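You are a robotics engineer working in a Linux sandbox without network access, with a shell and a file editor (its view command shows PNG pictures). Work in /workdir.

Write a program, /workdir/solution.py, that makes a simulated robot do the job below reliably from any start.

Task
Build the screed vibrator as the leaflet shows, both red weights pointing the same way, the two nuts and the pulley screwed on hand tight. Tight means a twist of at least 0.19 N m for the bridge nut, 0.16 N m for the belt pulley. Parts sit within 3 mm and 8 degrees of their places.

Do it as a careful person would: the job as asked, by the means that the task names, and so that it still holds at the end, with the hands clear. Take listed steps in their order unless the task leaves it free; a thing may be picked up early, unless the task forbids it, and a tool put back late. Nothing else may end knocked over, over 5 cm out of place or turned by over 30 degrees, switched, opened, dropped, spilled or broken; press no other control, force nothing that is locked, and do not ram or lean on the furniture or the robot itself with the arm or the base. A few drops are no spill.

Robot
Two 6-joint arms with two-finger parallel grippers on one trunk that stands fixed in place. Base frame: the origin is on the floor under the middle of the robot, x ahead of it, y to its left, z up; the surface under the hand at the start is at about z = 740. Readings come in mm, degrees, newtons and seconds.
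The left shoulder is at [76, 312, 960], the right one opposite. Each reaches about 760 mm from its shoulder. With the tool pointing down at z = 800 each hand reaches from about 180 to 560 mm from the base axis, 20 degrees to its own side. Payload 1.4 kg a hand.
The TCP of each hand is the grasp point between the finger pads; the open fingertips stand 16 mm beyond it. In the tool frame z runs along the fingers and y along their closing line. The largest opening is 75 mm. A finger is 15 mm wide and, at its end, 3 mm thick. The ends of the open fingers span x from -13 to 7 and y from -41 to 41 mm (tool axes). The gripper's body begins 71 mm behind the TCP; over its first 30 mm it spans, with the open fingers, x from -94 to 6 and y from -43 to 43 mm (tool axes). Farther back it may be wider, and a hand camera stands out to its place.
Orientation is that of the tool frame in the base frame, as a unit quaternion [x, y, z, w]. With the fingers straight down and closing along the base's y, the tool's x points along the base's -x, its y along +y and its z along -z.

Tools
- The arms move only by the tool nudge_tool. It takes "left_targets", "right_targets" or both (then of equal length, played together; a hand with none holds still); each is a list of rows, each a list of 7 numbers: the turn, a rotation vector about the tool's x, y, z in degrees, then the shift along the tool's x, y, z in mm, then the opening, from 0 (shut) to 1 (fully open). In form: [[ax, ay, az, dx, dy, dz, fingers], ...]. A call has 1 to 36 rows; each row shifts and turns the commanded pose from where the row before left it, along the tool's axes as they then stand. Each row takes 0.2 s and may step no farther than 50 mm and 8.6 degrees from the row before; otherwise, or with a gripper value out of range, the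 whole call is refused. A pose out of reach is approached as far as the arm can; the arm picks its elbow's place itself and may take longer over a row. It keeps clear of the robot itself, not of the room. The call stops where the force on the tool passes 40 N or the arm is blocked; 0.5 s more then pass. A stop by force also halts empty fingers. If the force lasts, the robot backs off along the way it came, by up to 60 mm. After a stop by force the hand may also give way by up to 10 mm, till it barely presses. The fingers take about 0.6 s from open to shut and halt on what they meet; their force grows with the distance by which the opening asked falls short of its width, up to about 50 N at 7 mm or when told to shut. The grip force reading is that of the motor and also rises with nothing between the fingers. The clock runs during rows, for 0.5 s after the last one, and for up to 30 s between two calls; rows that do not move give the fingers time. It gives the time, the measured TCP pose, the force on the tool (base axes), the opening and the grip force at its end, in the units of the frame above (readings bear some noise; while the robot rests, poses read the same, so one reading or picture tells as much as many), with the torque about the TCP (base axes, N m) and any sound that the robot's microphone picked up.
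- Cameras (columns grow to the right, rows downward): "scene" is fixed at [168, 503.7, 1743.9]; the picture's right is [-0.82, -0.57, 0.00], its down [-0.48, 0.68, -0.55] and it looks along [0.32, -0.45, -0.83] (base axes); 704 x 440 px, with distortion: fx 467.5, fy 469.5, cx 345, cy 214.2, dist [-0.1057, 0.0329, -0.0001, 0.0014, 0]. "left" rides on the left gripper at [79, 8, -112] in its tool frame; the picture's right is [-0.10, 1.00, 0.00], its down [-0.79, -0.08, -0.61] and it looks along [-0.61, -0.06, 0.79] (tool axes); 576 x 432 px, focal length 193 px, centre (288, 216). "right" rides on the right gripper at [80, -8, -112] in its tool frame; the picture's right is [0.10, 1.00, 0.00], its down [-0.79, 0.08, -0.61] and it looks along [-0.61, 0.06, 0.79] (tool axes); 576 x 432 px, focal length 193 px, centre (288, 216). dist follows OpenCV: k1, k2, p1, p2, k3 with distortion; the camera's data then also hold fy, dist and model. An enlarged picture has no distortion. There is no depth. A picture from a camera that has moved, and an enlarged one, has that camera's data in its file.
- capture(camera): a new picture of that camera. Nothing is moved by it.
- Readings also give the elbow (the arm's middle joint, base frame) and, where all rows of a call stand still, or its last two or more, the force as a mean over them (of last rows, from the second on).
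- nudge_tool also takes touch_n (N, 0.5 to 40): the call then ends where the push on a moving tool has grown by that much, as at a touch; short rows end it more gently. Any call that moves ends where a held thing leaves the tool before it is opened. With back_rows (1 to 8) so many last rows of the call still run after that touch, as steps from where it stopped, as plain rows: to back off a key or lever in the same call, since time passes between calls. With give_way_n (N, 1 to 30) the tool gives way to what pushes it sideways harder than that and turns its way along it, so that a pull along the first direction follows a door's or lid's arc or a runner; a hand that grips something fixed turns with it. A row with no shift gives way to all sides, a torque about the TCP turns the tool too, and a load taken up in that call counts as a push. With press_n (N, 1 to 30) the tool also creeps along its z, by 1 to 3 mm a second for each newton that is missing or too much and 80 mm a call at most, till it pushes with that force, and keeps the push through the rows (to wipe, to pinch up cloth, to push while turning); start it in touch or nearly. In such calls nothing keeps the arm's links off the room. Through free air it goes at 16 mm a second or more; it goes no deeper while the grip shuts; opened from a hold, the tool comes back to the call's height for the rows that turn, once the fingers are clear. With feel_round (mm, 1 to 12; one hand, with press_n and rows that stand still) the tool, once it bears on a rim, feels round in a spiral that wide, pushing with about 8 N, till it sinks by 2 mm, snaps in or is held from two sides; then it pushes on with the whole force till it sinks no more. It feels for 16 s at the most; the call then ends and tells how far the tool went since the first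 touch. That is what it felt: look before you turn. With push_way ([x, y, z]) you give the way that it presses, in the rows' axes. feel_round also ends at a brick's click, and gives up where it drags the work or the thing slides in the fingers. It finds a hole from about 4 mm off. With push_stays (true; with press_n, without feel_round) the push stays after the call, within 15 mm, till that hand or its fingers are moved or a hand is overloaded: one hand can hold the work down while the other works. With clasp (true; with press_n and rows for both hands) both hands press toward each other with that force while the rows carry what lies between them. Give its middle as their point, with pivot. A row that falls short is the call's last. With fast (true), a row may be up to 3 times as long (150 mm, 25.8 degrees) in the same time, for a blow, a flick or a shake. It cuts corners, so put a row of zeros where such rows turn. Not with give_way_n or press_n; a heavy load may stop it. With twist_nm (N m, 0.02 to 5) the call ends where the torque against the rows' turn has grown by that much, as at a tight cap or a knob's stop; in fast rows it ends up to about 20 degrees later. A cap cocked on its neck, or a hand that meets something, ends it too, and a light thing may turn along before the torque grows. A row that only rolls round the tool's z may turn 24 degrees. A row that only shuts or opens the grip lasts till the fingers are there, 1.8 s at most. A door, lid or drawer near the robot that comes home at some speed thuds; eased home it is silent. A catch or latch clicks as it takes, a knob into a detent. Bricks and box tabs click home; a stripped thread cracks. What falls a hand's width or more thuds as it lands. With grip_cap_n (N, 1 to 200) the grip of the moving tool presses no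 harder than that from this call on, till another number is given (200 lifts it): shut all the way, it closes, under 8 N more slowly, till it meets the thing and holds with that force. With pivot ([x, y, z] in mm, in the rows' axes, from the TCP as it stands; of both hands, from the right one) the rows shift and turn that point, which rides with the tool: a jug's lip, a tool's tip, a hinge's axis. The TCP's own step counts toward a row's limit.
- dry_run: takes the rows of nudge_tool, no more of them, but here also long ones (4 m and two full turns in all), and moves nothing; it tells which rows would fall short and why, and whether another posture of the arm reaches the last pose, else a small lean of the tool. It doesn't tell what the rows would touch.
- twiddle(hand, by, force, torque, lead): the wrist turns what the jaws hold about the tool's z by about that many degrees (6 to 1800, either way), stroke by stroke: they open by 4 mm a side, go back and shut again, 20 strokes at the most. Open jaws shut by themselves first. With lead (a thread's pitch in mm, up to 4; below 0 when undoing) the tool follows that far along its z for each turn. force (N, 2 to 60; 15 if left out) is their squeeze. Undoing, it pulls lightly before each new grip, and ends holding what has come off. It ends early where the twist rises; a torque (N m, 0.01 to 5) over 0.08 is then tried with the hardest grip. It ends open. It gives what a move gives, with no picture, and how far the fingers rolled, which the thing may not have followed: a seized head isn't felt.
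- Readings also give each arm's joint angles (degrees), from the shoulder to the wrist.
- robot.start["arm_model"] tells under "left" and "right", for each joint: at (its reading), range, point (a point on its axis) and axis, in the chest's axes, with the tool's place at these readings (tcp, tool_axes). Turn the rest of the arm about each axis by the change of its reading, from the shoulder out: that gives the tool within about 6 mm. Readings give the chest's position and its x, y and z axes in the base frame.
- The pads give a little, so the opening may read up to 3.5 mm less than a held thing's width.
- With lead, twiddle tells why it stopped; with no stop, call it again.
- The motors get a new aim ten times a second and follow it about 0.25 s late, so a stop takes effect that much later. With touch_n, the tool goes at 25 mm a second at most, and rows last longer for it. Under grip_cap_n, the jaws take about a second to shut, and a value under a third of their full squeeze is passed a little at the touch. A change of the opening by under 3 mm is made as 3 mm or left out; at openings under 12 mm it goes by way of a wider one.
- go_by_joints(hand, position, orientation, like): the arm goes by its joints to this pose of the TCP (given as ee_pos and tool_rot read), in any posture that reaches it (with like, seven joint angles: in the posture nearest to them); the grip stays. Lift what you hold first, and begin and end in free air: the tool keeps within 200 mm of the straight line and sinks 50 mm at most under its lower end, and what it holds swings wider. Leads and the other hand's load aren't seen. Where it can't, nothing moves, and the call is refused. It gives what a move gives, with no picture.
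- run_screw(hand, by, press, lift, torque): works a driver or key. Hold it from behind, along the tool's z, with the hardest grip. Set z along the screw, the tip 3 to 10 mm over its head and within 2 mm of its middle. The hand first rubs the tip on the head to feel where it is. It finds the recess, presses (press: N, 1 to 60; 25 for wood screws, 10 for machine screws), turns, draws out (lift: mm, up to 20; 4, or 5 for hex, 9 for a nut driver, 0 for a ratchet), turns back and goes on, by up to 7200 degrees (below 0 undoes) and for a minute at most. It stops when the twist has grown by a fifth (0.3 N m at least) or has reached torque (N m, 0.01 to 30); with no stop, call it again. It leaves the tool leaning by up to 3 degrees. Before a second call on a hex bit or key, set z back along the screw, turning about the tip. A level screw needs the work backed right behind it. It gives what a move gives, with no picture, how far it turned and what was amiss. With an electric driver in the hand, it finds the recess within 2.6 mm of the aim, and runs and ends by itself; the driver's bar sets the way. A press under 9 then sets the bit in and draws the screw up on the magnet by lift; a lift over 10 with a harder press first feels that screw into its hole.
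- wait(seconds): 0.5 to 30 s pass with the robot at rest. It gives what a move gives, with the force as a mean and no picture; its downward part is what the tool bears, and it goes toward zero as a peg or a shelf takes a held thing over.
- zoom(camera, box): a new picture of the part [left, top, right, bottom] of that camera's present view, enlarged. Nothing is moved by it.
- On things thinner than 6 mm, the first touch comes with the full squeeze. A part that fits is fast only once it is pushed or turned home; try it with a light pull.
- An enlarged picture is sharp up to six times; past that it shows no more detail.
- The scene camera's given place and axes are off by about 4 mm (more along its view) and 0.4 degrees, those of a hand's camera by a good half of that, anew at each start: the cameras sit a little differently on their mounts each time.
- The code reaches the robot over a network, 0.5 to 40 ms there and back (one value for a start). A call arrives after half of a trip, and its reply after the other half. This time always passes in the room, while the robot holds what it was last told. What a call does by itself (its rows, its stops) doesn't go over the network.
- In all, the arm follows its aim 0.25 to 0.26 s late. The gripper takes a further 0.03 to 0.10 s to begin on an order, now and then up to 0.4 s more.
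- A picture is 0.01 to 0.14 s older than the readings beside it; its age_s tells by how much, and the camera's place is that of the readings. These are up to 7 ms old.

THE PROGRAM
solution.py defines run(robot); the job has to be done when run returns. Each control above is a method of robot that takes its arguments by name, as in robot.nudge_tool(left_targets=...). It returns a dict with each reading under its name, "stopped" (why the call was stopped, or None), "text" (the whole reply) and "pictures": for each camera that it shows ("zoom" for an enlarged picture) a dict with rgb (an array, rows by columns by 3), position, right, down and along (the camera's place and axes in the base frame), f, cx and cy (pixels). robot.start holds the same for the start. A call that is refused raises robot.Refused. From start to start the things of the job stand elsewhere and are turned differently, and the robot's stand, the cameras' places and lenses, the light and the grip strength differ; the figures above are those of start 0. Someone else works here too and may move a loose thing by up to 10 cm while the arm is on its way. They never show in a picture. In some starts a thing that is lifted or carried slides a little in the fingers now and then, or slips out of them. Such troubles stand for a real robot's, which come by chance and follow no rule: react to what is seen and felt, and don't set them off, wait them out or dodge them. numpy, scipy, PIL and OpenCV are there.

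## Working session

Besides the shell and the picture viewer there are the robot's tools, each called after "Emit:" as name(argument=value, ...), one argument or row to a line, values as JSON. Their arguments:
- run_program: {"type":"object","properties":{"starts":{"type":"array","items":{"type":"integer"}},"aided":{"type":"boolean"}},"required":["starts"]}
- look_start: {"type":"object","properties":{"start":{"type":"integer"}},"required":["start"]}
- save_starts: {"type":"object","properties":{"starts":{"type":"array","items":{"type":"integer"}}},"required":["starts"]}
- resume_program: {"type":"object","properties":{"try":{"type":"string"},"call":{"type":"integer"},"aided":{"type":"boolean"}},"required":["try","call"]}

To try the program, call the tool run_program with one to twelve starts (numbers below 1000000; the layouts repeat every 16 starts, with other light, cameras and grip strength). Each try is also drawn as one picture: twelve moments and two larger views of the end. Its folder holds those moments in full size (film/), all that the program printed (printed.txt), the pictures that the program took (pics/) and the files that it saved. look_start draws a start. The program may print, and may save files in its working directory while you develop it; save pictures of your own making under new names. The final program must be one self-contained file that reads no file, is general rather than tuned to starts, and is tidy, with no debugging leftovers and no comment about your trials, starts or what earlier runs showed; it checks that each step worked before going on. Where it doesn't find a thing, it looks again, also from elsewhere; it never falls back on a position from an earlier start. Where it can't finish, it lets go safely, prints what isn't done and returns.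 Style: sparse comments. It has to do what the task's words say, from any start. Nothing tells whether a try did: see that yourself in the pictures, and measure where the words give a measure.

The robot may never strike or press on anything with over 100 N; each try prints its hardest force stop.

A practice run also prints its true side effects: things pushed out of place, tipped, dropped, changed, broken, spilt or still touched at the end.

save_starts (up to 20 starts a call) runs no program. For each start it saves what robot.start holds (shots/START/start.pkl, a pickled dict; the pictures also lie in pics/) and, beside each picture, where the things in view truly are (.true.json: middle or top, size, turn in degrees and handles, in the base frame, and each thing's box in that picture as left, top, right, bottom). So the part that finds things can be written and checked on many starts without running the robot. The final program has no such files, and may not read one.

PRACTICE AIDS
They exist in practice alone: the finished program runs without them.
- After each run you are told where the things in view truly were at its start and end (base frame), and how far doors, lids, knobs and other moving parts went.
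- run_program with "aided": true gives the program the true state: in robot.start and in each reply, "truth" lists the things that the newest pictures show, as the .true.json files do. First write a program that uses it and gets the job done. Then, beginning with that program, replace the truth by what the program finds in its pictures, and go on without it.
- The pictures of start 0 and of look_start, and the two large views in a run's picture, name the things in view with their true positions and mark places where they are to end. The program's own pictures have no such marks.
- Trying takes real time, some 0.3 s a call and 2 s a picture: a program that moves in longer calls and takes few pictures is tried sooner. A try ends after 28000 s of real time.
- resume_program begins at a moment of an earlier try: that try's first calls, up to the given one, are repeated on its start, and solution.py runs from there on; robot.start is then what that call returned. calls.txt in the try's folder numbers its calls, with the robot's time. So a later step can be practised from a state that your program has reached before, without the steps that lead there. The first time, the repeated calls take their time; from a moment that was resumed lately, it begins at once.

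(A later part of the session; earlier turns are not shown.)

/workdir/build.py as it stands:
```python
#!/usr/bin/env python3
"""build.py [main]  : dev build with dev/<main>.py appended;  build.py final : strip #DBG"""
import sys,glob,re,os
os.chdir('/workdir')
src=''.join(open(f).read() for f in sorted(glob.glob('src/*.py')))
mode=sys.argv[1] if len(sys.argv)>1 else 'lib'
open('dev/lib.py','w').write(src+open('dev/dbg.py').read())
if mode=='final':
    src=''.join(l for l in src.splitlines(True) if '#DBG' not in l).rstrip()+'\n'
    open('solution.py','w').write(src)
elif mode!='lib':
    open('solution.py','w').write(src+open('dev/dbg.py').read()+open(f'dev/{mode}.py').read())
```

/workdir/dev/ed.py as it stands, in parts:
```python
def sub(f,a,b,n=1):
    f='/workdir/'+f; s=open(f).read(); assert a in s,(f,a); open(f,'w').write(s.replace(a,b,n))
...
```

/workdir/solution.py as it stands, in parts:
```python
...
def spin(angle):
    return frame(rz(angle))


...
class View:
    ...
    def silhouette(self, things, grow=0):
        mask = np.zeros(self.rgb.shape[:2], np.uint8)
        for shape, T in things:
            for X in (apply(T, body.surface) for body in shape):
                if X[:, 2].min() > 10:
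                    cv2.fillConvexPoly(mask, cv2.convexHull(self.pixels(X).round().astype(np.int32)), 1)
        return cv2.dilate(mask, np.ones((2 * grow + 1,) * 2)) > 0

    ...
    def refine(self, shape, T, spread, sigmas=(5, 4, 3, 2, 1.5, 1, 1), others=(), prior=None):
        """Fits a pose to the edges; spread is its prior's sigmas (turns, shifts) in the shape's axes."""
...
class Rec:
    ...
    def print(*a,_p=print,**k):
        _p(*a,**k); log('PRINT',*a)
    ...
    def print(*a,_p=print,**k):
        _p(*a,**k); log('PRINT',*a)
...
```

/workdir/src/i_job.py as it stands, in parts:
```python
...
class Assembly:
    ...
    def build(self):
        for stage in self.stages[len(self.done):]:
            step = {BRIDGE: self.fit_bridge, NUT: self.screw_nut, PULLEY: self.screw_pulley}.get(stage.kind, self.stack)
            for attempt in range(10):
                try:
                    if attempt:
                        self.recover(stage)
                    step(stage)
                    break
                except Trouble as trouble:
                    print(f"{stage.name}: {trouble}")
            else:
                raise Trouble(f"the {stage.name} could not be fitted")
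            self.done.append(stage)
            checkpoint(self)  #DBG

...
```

```bash
cd /workdir && sed -n 1,254p src/b_shapes.py; cat src/c_vision.py
```

```text
# ---------------------------------------------------------------- shapes

def arc(radius, start, stop, count):
    return radius * np.column_stack(cos_sin(np.linspace(start, stop, count)))


def hexagon(flats, turn=0):
    return arc(flats / np.sqrt(3), turn, turn + 300, 6)


def rounded(hx, hy, radius):
    corner = arc(radius, 0, 90, 5) + (hx - radius, hy - radius)
    return np.vstack([corner, corner[::-1] * (-1, 1), -corner, corner[::-1] * (1, -1)])


class Outline:
    """A circle (given by its radius) or a convex polygon around the origin."""

    def __init__(self, form):
        self.radius = float(form) if np.isscalar(form) else None
        self.xy = arc(form, 0, 352.5, 48) if self.radius else np.array(form, float)
        self.sides = np.roll(self.xy, -1, 0) - self.xy
        self.lengths = np.hypot(*self.sides.T)
        self.extent = np.hypot(*self.xy.T).max()
        dense = self.along(self.lengths.sum() / 400)[0]
        angles = np.arctan2(dense[:, 1], dense[:, 0])
        self.polar = np.sort(angles), np.hypot(*dense.T)[np.argsort(angles)]

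    def along(self, step):
        ends = np.r_[0, np.cumsum(self.lengths)]
        n = max(12, int(ends[-1] / step))
        if self.radius:
            unit = arc(1, 0, 360 - 360 / n, n)
            return self.radius * unit, unit[:, ::-1] * (-1, 1)
        t = (np.arange(n) + 0.5) / n * ends[-1]
        i = np.searchsorted(ends, t) - 1
        way = self.sides[i] / self.lengths[i, None]
        return self.xy[i] + way * (t - ends[i])[:, None], way

    def depth(self, x, y):
        return (self.radius or np.interp(np.arctan2(y, x), *self.polar)) - np.hypot(x, y)


class Solid:
    """Upright prism. Edges to fit: t(op), b(ottom), s(ides), and the bore's top (i) and bottom (j)."""

    def __init__(self, form, z0, z1, bore=None, at=(0, 0), edges="tbsij", step=1.5):
        self.outer, self.bore = Outline(form), None if bore is None else Outline(bore)
        self.z0, self.z1, self.at, self.edges, self.step = z0, z1, np.array(at, float), edges, step
        points, ways = [np.zeros((0, 3))], [np.zeros((0, 3))]
        for key, outline, z in (("t", self.outer, z1), ("b", self.outer, z0), ("i", self.bore, z1), ("j", self.bore, z0)):
            if key in edges and outline:
                p, d = outline.along(step)
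                points.append(np.c_[p + self.at, np.full(len(p), z)])
                ways.append(np.c_[d, np.zeros(len(p))])
        self.points, self.ways = np.vstack(points), np.vstack(ways)
        rim = self.outer.along(9)[0] + self.at
        self.surface = np.vstack([np.c_[rim, np.full(len(rim), z)] for z in np.linspace(z0, z1, int((z1 - z0) / 15) + 2)])

    def samples(self, eye):
        if "s" not in self.edges:
            return self.points, self.ways
        e, xy = eye[:2] - self.at, self.outer.xy
        if self.outer.radius:
            half = np.degrees(np.arccos(min(1, self.outer.radius / max(norm(e), 1e-6))))
            xy = arc(self.outer.radius, bearing_of(e) - half, bearing_of(e) + half, 2)
        elif len(xy) != 6:
            seen = np.arctan2((xy - e) @ (-e[1], e[0]), (e - xy) @ e)
            xy = xy[[seen.argmin(), seen.argmax()]]
        n = max(2, int((self.z1 - self.z0) / self.step))
        z = self.z0 + (np.arange(n) + 0.5) / n * (self.z1 - self.z0)
        sides = np.c_[np.repeat(xy + self.at, n, 0), np.tile(z, len(xy))]
        return np.vstack([self.points, sides]), np.vstack([self.ways, np.tile(UP, (len(sides), 1))])

    def hides(self, points, eye):
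        ray = eye - points
        rise = np.where(abs(ray[:, 2]) < 1e-6, 1e-6, ray[:, 2])
        ta, tb = (self.z0 + 0.15 - points[:, 2]) / rise, (self.z1 - 0.15 - points[:, 2]) / rise
        p, run = points[:, :2] - self.at, (ray[:, :2] ** 2).sum(1) + 1e-9
        middle = -(p * ray[:, :2]).sum(1) / run
        miss = ((p + middle[:, None] * ray[:, :2]) ** 2).sum(1)
        half = np.sqrt(np.maximum(0, self.outer.extent ** 2 - miss) / run)
        t0 = np.maximum(np.clip(np.minimum(ta, tb), 0, 1), middle - half)
        t1 = np.minimum(np.clip(np.maximum(ta, tb), 0, 1), middle + half)
        k, hidden = np.flatnonzero(t1 > t0), np.zeros(len(points), bool)
        if len(k):
            t = t0[k, None] + (t1 - t0)[k, None] * np.linspace(0, 1, 9)
            x, y = p[k, :1] + t * ray[k, :1], p[k, 1:] + t * ray[k, 1:2]
            inside = self.outer.depth(x, y) > 0.25
            if self.bore:
                inside &= self.bore.depth(x, y) < -0.25
            hidden[k] = inside.any(1)
        return hidden


class Moved:
    """A solid in another pose."""

    def __init__(self, body, pose):
        self.body, self.pose, self.surface = body, pose, apply(pose, body.surface)

    def samples(self, eye):
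        points, ways = self.body.samples(apply(inv(self.pose), eye))
        return apply(self.pose, points), ways @ self.pose[:3, :3].T

    def hides(self, points, eye):
        return self.body.hides(apply(inv(self.pose), points), apply(inv(self.pose), eye))


class Wire:
    """A polyline of edges that hides nothing."""

    def __init__(self, corners, step=1.2):
        corners = np.array(corners, float)
        sides = np.diff(corners, axis=0)
        lengths = np.linalg.norm(sides, axis=1)
        counts = np.maximum(4, lengths / step).astype(int)
        self.points = np.vstack([a + d * (np.arange(n)[:, None] + 0.5) / n for a, d, n in zip(corners, sides, counts)])
        self.ways = np.repeat(sides / lengths[:, None], counts, 0)

    def samples(self, eye):
        return self.points, self.ways

    def hides(self, points, eye):
        return np.zeros(len(points), bool)


class Hull:
    """A convex body that only hides."""

    def __init__(self, corners):
        self.surface = np.array(corners, float)
        self.planes = np.unique(ConvexHull(corners).equations.round(6), axis=0)

    def hides(self, points, eye):
        a = points @ self.planes[:, :3].T + self.planes[:, 3]
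        b = self.planes[:, :3] @ eye + self.planes[:, 3]
        t = a / np.where(a == b, 1e-9, a - b)
        enter = np.where((a > 0) & (b <= 0), t, 0).max(1)
        leave = np.where((a <= 0) & (b > 0), t, 1).min(1)
        return (enter < leave) & ~((a > 0) & (b > 0)).any(1)


def box(hx, hy, z0, z1, radius=0.0, at=(0, 0)):
    """An obstacle with rounded upright edges: pose, half sizes, radius."""
    return shift(*at, (z0 + z1) / 2), (hx, hy, (z1 - z0) / 2), radius


def drum(radius, z0, z1, at=(0, 0)):
    return box(radius, radius, z0, z1, radius, at)


@dataclass(eq=False)
class Kind:
    name: str
    shape: list
    boxes: list
    height: float
    period: int = 0          # turn that maps it onto itself; 0 if round
    width: float = 0.0       # between the fingers
    tip: float = 3.0         # height of the fingertips on it
    grip_at: tuple = (0, 0)
    grip_turns: tuple = ()   # headings of the hand, in its axes; any if empty
    tilts: tuple = (-16, -8, 8, 15, 22, 29, 36, 42, 48)
    middle: tuple = (0, 0)
    sure: float = 0.62       # quality of a fit that identifies it
    flanks: tuple = ()       # further edges, which help when it is seen from the side
    flat: "Kind" = None      # if it stands on its rim, what it is once laid flat

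    def __post_init__(self):
        self.surface = np.vstack([body.surface for body in self.shape])
        self.radius = np.hypot(*(self.surface[:, :2] - self.middle).T).max()
        self.bulk = np.linalg.norm(self.surface - (*self.middle, self.height / 2), axis=1).max()


POST_Y, STUD_TOP, BRIDGE_LEVEL, SEAT_FLOOR = 72.0, 118.7, 89.8, 18.8
SHAFT_LEVEL, SHAFT_TOP = 19.0, 121.0
POSTS = [(0, -POST_Y), (0, POST_Y)]


def base_shape():
    shape = [Solid(rounded(50, 100, 8.6), 0, 11.7, edges="tb", step=4),
             Solid(26.9, 11.7, 24.7, bore=20.35, edges="tbi", step=3),
             Solid(20.35, 11.7, SEAT_FLOOR, bore=10.9, edges="ti", step=3)]
    shape += [Solid(12.1, 11.7, 12.7, at=at, edges="t", step=3) for at in product((-35, 35), (-82, 82))]
    for at in POSTS:
        shape += [Solid(12.9, 17.7, BRIDGE_LEVEL, at=at, edges="ts", step=3),
                  Solid(15.9, 11.7, 12.7, at=at, edges="b", step=4),
                  Solid(7.9, BRIDGE_LEVEL, STUD_TOP - 1.5, at=at, edges="bs", step=2),
                  Solid(6.4, STUD_TOP - 1.5, STUD_TOP, at=at, edges="t", step=2)]
    return shape


def bridge_shape():
    corner = arc(12, 0, 90, 4) + (4, 4)
    arm = np.vstack([corner, [(-54, 16), (-54, -16)], corner[::-1] * (1, -1)])
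    shape = [Solid(26.87, 0, 14, bore=12.85, edges="ti", step=2),
             *(Solid(arm * s, 0, 14, bore=8.47, at=(POST_Y * s, 0), edges="ti", step=2) for s in (-1, 1))]
    for body, other in permutations(shape, 2):
        outside = other.outer.depth(*(body.points[:, :2] - other.at).T) < 0
        body.points, body.ways = body.points[outside], body.ways[outside]
    return shape


WEIGHT_OUTLINE = np.vstack([[(24, -11.8)], arc(18.07, 30, 150, 7), [(-24, -11.8)], arc(52, 242.5, 297.5, 9)])
SIXTHS = tuple(range(0, 360, 60))

BASE = Kind("base", base_shape(),
            [box(50, 100, 0, 13, 8), drum(27, 0, 24.7), *(drum(7, 0, 22, at) for at in product((-35, 35), (-82, 82))),
             *(drum(13, 0, BRIDGE_LEVEL, at) for at in POSTS), *(drum(8, 0, STUD_TOP, at) for at in POSTS)], 11.7, 180)
BEARING = Kind("bearing",
               [Solid(20, 0, 11.15, bore=8.7, edges="t", step=2), Solid(18.86, 11.15, 12, bore=9.3, edges="t", step=2),
                Solid(16.75, 11.9, 12, bore=12.03, edges="ti"), Solid(11.5, 11.15, 12, bore=9.28, edges="i")],
               [drum(20, 0, 12)], 12, width=40, tip=5, flanks=(Solid(20, 0.85, 11.15, edges="bs", step=2),))
SHAFT = Kind("shaft",
             [Solid(8.35, 0, 12, edges=""), Solid(15, 12, 17.2, edges="t"), Solid(14.3, 17.2, 17.9, edges=""),
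              Solid(hexagon(19.1), 17.9, 69.1, edges="tbs"), Solid(8.35, 69.1, 89.8, edges="tbs"),
              Solid(5.9, 90.8, 100.5, edges="s"), Solid(4.42, 100.5, 102, edges="t")],
             [drum(15, 0, 18), drum(11, 0, 69), drum(8.5, 0, 102)], 102, 60, width=19.1, tip=52, grip_turns=SIXTHS,
             tilts=(8, 15, 22, 29, 36, 44, 52, 60), sure=0.55)
LAID_DOWN = frame(ry(95), (0, 0, 11.5)) @ shift(z=-58)
LYING_SHAFT = Kind("shaft",
                   [Moved(body, LAID_DOWN) for body in
                    (Solid(8.35, 0.8, 12, edges="bs"), Solid(15, 12, 17.2, edges="tbs"), Solid(10.7, 17.9, 69.1, edges="s"),
                     Solid(8.35, 69.1, 89.8, edges="ts"), Solid(5.9, 90.8, 101, edges="ts"))],
                   [(LAID_DOWN @ T, half, radius) for T, half, radius in SHAFT.boxes], 30, 360,
                   width=20.5, grip_turns=(0, 180), tilts=(-32, -26, 8, 22, 36, 42), middle=(-7, 0), sure=0.58)
WEIGHT = Kind("weight", [Solid(WEIGHT_OUTLINE, 0, 18, bore=hexagon(19.67))],
              [box(24, 21, 0, 18, 4, (0, -31)), drum(18.1, 0, 18)], 18, 360,
              width=48, tip=4, grip_at=(0, -24), grip_turns=(90, 270), middle=(0, -17))
SPACER = Kind("spacer", [Solid(16, 0.56, 12.35, bore=11.6, edges="tb"), Solid(15.37, 12.35, 13, bore=12.15, edges="ti")],
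              [drum(16, 0, 13)], 13, width=32)
BRIDGE = Kind("bridge", bridge_shape(), [box(88, 16, 0, 14, 12), drum(27, 0, 14)], 14, 180,
              width=53.8, grip_turns=tuple(a + b for a in (0, 180) for b in (0, -12, 12, -24, 24)))
NUT = Kind("nut", [Solid(hexagon(24), 0, 13, bore=8.23, edges="ti", step=1)], [drum(13.5, 0, 13)], 13, 60,
           width=24, tip=4, grip_turns=SIXTHS, sure=0.76, flanks=(Solid(hexagon(24), 0, 13, edges="bs"),))
PULLEY = Kind("pulley",
              [Solid(28, 0.4, 4.4, edges="tbs"), Solid(18, 4.4, 15.4, edges=""), Solid(28, 15.4, 19.4, bore=22, edges="bs"),
               Solid(27.5, 19.4, 20, bore=22, edges="ti"), Solid(22, 16, 17, edges=""), Solid(11, 17, 20, bore=6.34, edges="ti")],
              [drum(28, 0, 20)], 20, width=56, tip=2)
BLOCK = Kind("block", [Solid(rounded(40, 40, 4.3), 0, 30, bore=9, edges="tbi", step=2.5)], [box(40, 40, 0, 30)], 30, 90)
PARTS_LIST = {"bearing": 2, "shaft": 1, "weight": 2, "spacer": 1, "bridge": 1, "nut": 2, "pulley": 1}


def on_rim(kind):
    """A part as it may come to stand when it drops, its axis along y."""
    faces = [frame(rx(turn), kind.width / 2 * UP) @ shift(z=-kind.height / 2) for turn in (90, -90)]
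    shape = [Moved(body, T) for T in faces for body in kind.shape] + [Moved(body, faces[0]) for body in kind.flanks]
    return Kind(kind.name, shape, [box(kind.radius, kind.height / 2, 0, kind.width)], kind.width, 180, tilts=(), flat=kind)


ON_RIM = [on_rim(kind) for kind in (BEARING, SPACER, NUT, PULLEY)]


# ---------------------------------------------------------------- edge fitting

@dataclass
class Fit:
    pose: np.ndarray     # in the camera's frame
    quality: float       # share of the expected edges that are there
    seen: float = 0.0    # share of the unobstructed edges that are in view


def hidden_by(shape, points, eye):
    return np.any([body.hides(points, eye) for body in shape], 0)


def disc(radius, cell, levels=(0,)):
    axis = np.arange(-int(radius / cell), int(radius / cell) + 1) * cell
    grid = np.stack(np.meshgrid(axis, axis, levels), -1).reshape(-1, 3)
    return grid[np.hypot(grid[:, 0], grid[:, 1]) <= radius + cell / 2]


class View:
    """A picture; poses of things are in the camera's frame."""

    def __init__(self, picture):
        self.rgb, self.f = picture["rgb"], picture["f"]
        self.centre = np.array([picture["cx"], picture["cy"]]) - 0.5
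        self.size = np.array(self.rgb.shape[1::-1])
        axes = np.array([picture["right"], picture["down"], picture["along"]], float).T
        self.told = frame(Rotation.from_matrix(axes).as_matrix(), picture["position"])
        self.image = cv2.GaussianBlur(np.sqrt(self.rgb.astype(np.float32) + 8) * 16, (0, 0), 0.8)
        self.blockers, self.joints, self.hand = [], None, None

    def pixels(self, X):
        return self.f * X[..., :2] / np.maximum(X[..., 2:], 1e-3) + self.centre

    def covers(self, X):
        uv = self.pixels(X)
        return (X[..., 2] > 20) & ((uv > 3) & (uv < self.size - 4)).all(-1)

    def meets(self, X, radius):
        """Whether a ball reaches into the picture."""
        ray = np.r_[(np.clip(self.pixels(X), 0, self.size) - self.centre) / self.f, 1]
        return X[2] > -radius and norm(np.cross(X, ray)) < radius * norm(ray)

    def shows(self, X, others=()):
        keep = self.covers(X)
        for shape, T in (*others, *self.blockers):
            keep[keep] = ~hidden_by(shape, apply(inv(T), X[keep]), inv(T)[:3, 3])
        return keep

    def sample(self, uv, image=None):
        uv = uv.astype(np.float32)
        return cv2.remap(self.image if image is None else image, uv[..., 0], uv[..., 1],
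                         cv2.INTER_LINEAR, borderMode=cv2.BORDER_REPLICATE)

    def silhouette(self, things, grow=0):
        mask = np.zeros(self.rgb.shape[:2], np.uint8)
        for shape, T in things:
            for X in (apply(T, body.surface) for body in shape):
                if X[:, 2].min() > 10:
                    cv2.fillConvexPoly(mask, cv2.convexHull(self.pixels(X).round().astype(np.int32)), 1)
        return cv2.dilate(mask, np.ones((2 * grow + 1,) * 2)) > 0

    def edges(self, shape, T, others=()):
        """Visible edge points and directions of a shape, and the share of them that nothing else hides."""
        eye = inv(T)[:3, 3]
        points, ways = (np.vstack(a) for a in zip(*(body.samples(eye) for body in shape)))
        sight = (eye - points) / np.linalg.norm(eye - points, axis=1)[:, None]
        own = ~hidden_by(shape, points, eye) & (abs((sight * ways).sum(1)) < 0.98)
        keep = self.shows(apply(T, points[own]), others)
        return points[own][keep], ways[own][keep], keep.sum() / max(1, own.sum())

    def match(self, uv, normals, sigma):
        """Offset along each normal to the likeliest edge, and its weight."""
        reach = int(2.5 * sigma + 2)
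        k = np.arange(-reach, reach + 0.1, 0.5)
        line, along = uv[:, None] + k[:, None] * normals[:, None], normals[:, None, ::-1] * (1, -1)
        profile = sum(self.sample(line + o * along) for o in (-1.5, 0, 1.5)) / 3
        slope = np.linalg.norm(profile[:, 2:] - profile[:, :-2], axis=2)
        a, b, c = slope[:, :-2], slope[:, 1:-1], slope[:, 2:]
        peak = (b >= a) & (b > c)
        at = np.where(peak, k[2:-2] + 0.25 * (a - c) / np.minimum(a - 2 * b + c, -1e-6), 0)
        weight = peak * b * b / (b * b + 100) * np.exp(-0.5 * (at / sigma) ** 2)
        best = np.arange(len(uv)), weight.argmax(1)
        return at[best], weight[best]

    def refine(self, shape, T, spread, sigmas=(5, 4, 3, 2, 1.5, 1, 1), others=(), prior=None):
        """Fits a pose to the edges; spread is its prior's sigmas (turns, shifts) in the shape's axes."""
        prior, stiffness = T if prior is None else prior, np.diag(1 / np.square(np.array(spread, float)))
        for sigma in sigmas:
            points, ways, seen = self.edges(shape, T, others)
            if len(points) < 12:
                return Fit(T, 0.0)
            X = apply(T, points)
            uv = self.pixels(X)
            normals = (self.pixels(X + 0.2 * ways @ T[:3, :3].T) - uv)[:, ::-1] * (1, -1)
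            normals /= np.linalg.norm(normals, axis=1)[:, None] + 1e-9
            offset, weight = self.match(uv, normals, sigma)
            pull = np.c_[normals, -(normals * X[:, :2]).sum(1) / X[:, 2]] * self.f / X[:, 2:] @ T[:3, :3]
            J, E, x = np.c_[np.radians(np.cross(points, pull)), pull], inv(T) @ prior, np.zeros(6)
            back = stiffness @ np.r_[rotvec(E), E[:3, 3]]
            for _ in range(4):
                w = weight / (1 + ((offset - J @ x) / (0.5 * sigma)) ** 2) / (1 + sigma) ** 2
                x = np.linalg.solve(J.T @ (J * w[:, None]) + stiffness, J.T @ (w * offset) + back)
            T = T @ frame(rot(x[:3]), x[3:])
        return Fit(T, float(np.mean(np.minimum(1, 2 * weight) * (abs(offset - J @ x) < 1))), seen)

    def directions(self, coarse):
        """Edge directions at a coarser scale, as complex numbers with the doubled angle."""
        small = cv2.resize(self.image, None, fx=1 / coarse, fy=1 / coarse, interpolation=cv2.INTER_AREA)
        gx, gy = (cv2.Sobel(small, cv2.CV_32F, *d, scale=0.125) for d in ((1, 0), (0, 1)))
        xx, yy, xy = (gx * gx).sum(2), (gy * gy).sum(2), (gx * gy).sum(2)
        doubled = cv2.GaussianBlur(np.dstack([yy - xx, -2 * xy]) / (xx + yy + 150)[..., None], (0, 0), 0.8)
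        return np.pad(doubled[..., 0] + 1j * doubled[..., 1], 1)

    def scan(self, shape, poses, moves, coarse, others=(), count=3):
        """Tries each of the poses at each of the shifts; gives the best ones."""
        directions, moves, found = self.directions(coarse), np.asarray(moves, np.float32), []
        for T in poses:
            points, ways, _ = self.edges(shape, T, others)
            if len(points) < 12:
                continue
            pick = np.linspace(0, len(points) - 1, min(len(points), 100)).astype(int)
            X = apply(T, points[pick]).astype(np.float32)
            along = (self.pixels(X + 0.2 * ways[pick] @ T[:3, :3].T) - self.pixels(X)) @ (1, 1j)
            scale = np.float32(self.f / coarse) / np.maximum(X[:, 2] + moves[:, 2:], 1)
            u, v = (np.clip((X[:, k] + moves[:, k:k + 1]) * scale + np.float32((self.centre[k] + 0.5) / coarse + 1),
                            0, directions.shape[1 - k] - 1).astype(np.int32) for k in (0, 1))
            score = (directions[v, u] @ np.exp(-2j * np.angle(along)).astype(np.complex64)).real / len(X)
            for _ in range(min(len(moves), count if len(poses) < 4 else 1)):
                best = score.argmax()
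                found.append((float(score[best]), shift(*moves[best]) @ T))
                score[np.linalg.norm(moves - moves[best], axis=1) < 4 * coarse * X[:, 2].mean() / self.f] = -1
        return [T for _, T in sorted(found, key=lambda hit: -hit[0])[:count]]

    def find(self, shape, poses, moves, cell, spread, others=(), count=3):
        """The best fit among the poses and shifts, which lie about a cell apart."""
        coarse = max(1.0, cell * self.f / apply(poses[0], np.vstack([body.surface for body in shape]))[:, 2].mean())
        sigmas = (*np.geomspace(np.clip(1.5 * coarse, 3, 9), 1, 7), 1)
        fits = [self.refine(shape, T, spread, sigmas, others) for T in self.scan(shape, poses, moves, coarse, others, count)]
        return max(fits, key=lambda fit: fit.quality, default=Fit(poses[0], 0.0))

    def locate(self, kind, guess, radius, spread, turns=(0,), lifts=(0,), cell=0.7, others=(), count=3):
        """Finds a thing that stands about like guess, within radius and at one of the turns and lifts."""
        middle = shift(*kind.middle)
        poses = [guess @ middle @ spin(turn) @ inv(middle) for turn in turns]
        return self.find(kind.shape, poses, disc(radius, cell, lifts) @ guess[:3, :3].T, cell, spread, others, count)
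```

```bash
cd /workdir && cp -r src src_066 && python3 build.py final && wc solution.py && grep -n "log(\|keep(\|keep_mask\|checkpoint\|DBG\|open(\|pickle\|print(" solution.py; python3 -m pyflakes solution.py 2>&1 | head; python3 - <<'E'
import ast,collections
src=open('/workdir/solution.py').read(); t=ast.parse(src)
names=collections.Counter(); defs=[]
for n in ast.walk(t):
    if isinstance(n,ast.Name) and isinstance(n.ctx,ast.Load): names[n.id]+=1
    if isinstance(n,ast.Attribute) and isinstance(n.ctx,ast.Load): names[n.attr]+=1
for n in ast.walk(t):
    if isinstance(n,(ast.FunctionDef,ast.ClassDef)): defs.append(n.name)
    if isinstance(n,ast.Attribute) and isinstance(n.ctx,ast.Store): defs.append(n.attr)
    if isinstance(n,(ast.Import,ast.ImportFrom)): defs+= [a.asname or a.name for a in n.names]
    if isinstance(n,ast.Name) and isinstance(n.ctx,ast.Store): defs.append(n.id)
print('never read:',sorted({d for d in defs if not names[d]}))
for f in ast.walk(t):
    if isinstance(f,ast.FunctionDef):
        st={n.id for n in ast.walk(f) if isinstance(n,ast.Name) and isinstance(n.ctx,ast.Store)}|{a.arg for a in f.args.args}
        ld={n.id for n in ast.walk(f) if isinstance(n,ast.Name) and isinstance(n.ctx,ast.Load)}
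        if u:=st-ld-{'_','self'}: print(f.name,u)
import builtins
allst=set(defs)|{a.arg for n in ast.walk(t) if isinstance(n,ast.arguments) for a in n.args+n.kwonlyargs+[x for x in (n.vararg,n.kwarg) if x]}|{n.name for n in ast.walk(t) if isinstance(n,ast.ExceptHandler)}
print('undefined:',{n.id for n in ast.walk(t) if isinstance(n,ast.Name) and n.id not in allst and not hasattr(builtins,n.id)})
print(max(map(len,src.splitlines())), sum(len(l)>140 for l in src.splitlines()))
E
```

```text
  2335  14415 118212 solution.py
1148:        c = np.log(cv2.GaussianBlur(rgb, (0, 0), 1.0).astype(np.float32) + 6)
2313:                    print(f"{stage.name}: {trouble}")
2334:        print(f"Gave up: {trouble}. Not done:", ", ".join(s.name for s in assembly.stages if s not in assembly.done))
python3.13: No module named pyflakes
never read: ['_', '__init__', '__post_init__', 'torque']
samples {'eye'}
hides {'eye'}
undefined: set()
148 2
```

```bash
cd /workdir; grep -n "\.force\|\.torque" src/*.py | cut -c1-140; awk 'length>140' solution.py
```

```text
src/d_hand.py:25:            self.force, self.torque = np.array(reply[n + "_ft_force"]), np.array(reply[n + "_torque"])
src/i_job.py:278:            log("press", share * force, apply(inv(self.bench.base.pose) @ hand.pose(), tip), hand.force)  #DBG
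src/i_job.py:303:            log("right shaft", miss, hand.opening, hand.force)  #DBG
src/i_job.py:398:        log("stroke", stage.name, angle, turned, bool(stopped), "torque", hand.torque[2] + np.cross((hand.pose() - home)[:3
                    if fit.seen > 0.45 and fit.quality - kind.sure > best[0] and background[view.silhouette([(kind.shape, fit.pose)])].mean() < 0.6:
            fits = [view.refine(shape, fit.pose @ spin(yaw), (1, 1, 4, 0.3, 0.3, 0.3), (3, 2, 1.5, 1, 1), others) for yaw in range(-24, 31, 6)]
```

```bash
cd /workdir && python3 - <<'E'
import sys; sys.path.insert(0,'dev')
from ed import *
sub('src/d_hand.py','''np.array(reply[n + "_torque"])
''','''np.array(reply[n + "_torque"])  #DBG
''')
sub('src/f_survey.py','''                    if fit.seen > 0.45 and fit.quality - kind.sure > best[0] and background[view.silhouette([(kind.shape, fit.pose)])].mean() < 0.6:
''','''                    better = fit.seen > 0.45 and fit.quality - kind.sure > best[0]
                    if better and background[view.silhouette([(kind.shape, fit.pose)])].mean() < 0.6:
''')
sub('src/i_job.py','''            fits = [view.refine(shape, fit.pose @ spin(yaw), (1, 1, 4, 0.3, 0.3, 0.3), (3, 2, 1.5, 1, 1), others) for yaw in range(-24, 31, 6)]
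''','''            fits = [view.refine(shape, fit.pose @ spin(yaw), (1, 1, 4, 0.3, 0.3, 0.3), (3, 2, 1.5, 1, 1), others)
                    for yaw in range(-24, 31, 6)]
''')
sub('src/i_job.py','''    except Trouble as trouble:
        print(f"Gave up''','''    except (Trouble, robot.Refused) as trouble:
        print(f"Gave up''')
E
rm -rf src_066; cp -r src src_066; python3 build.py full && python3 -c "import ast;ast.parse(open('solution.py').read())"
```

```text
(no output)
```

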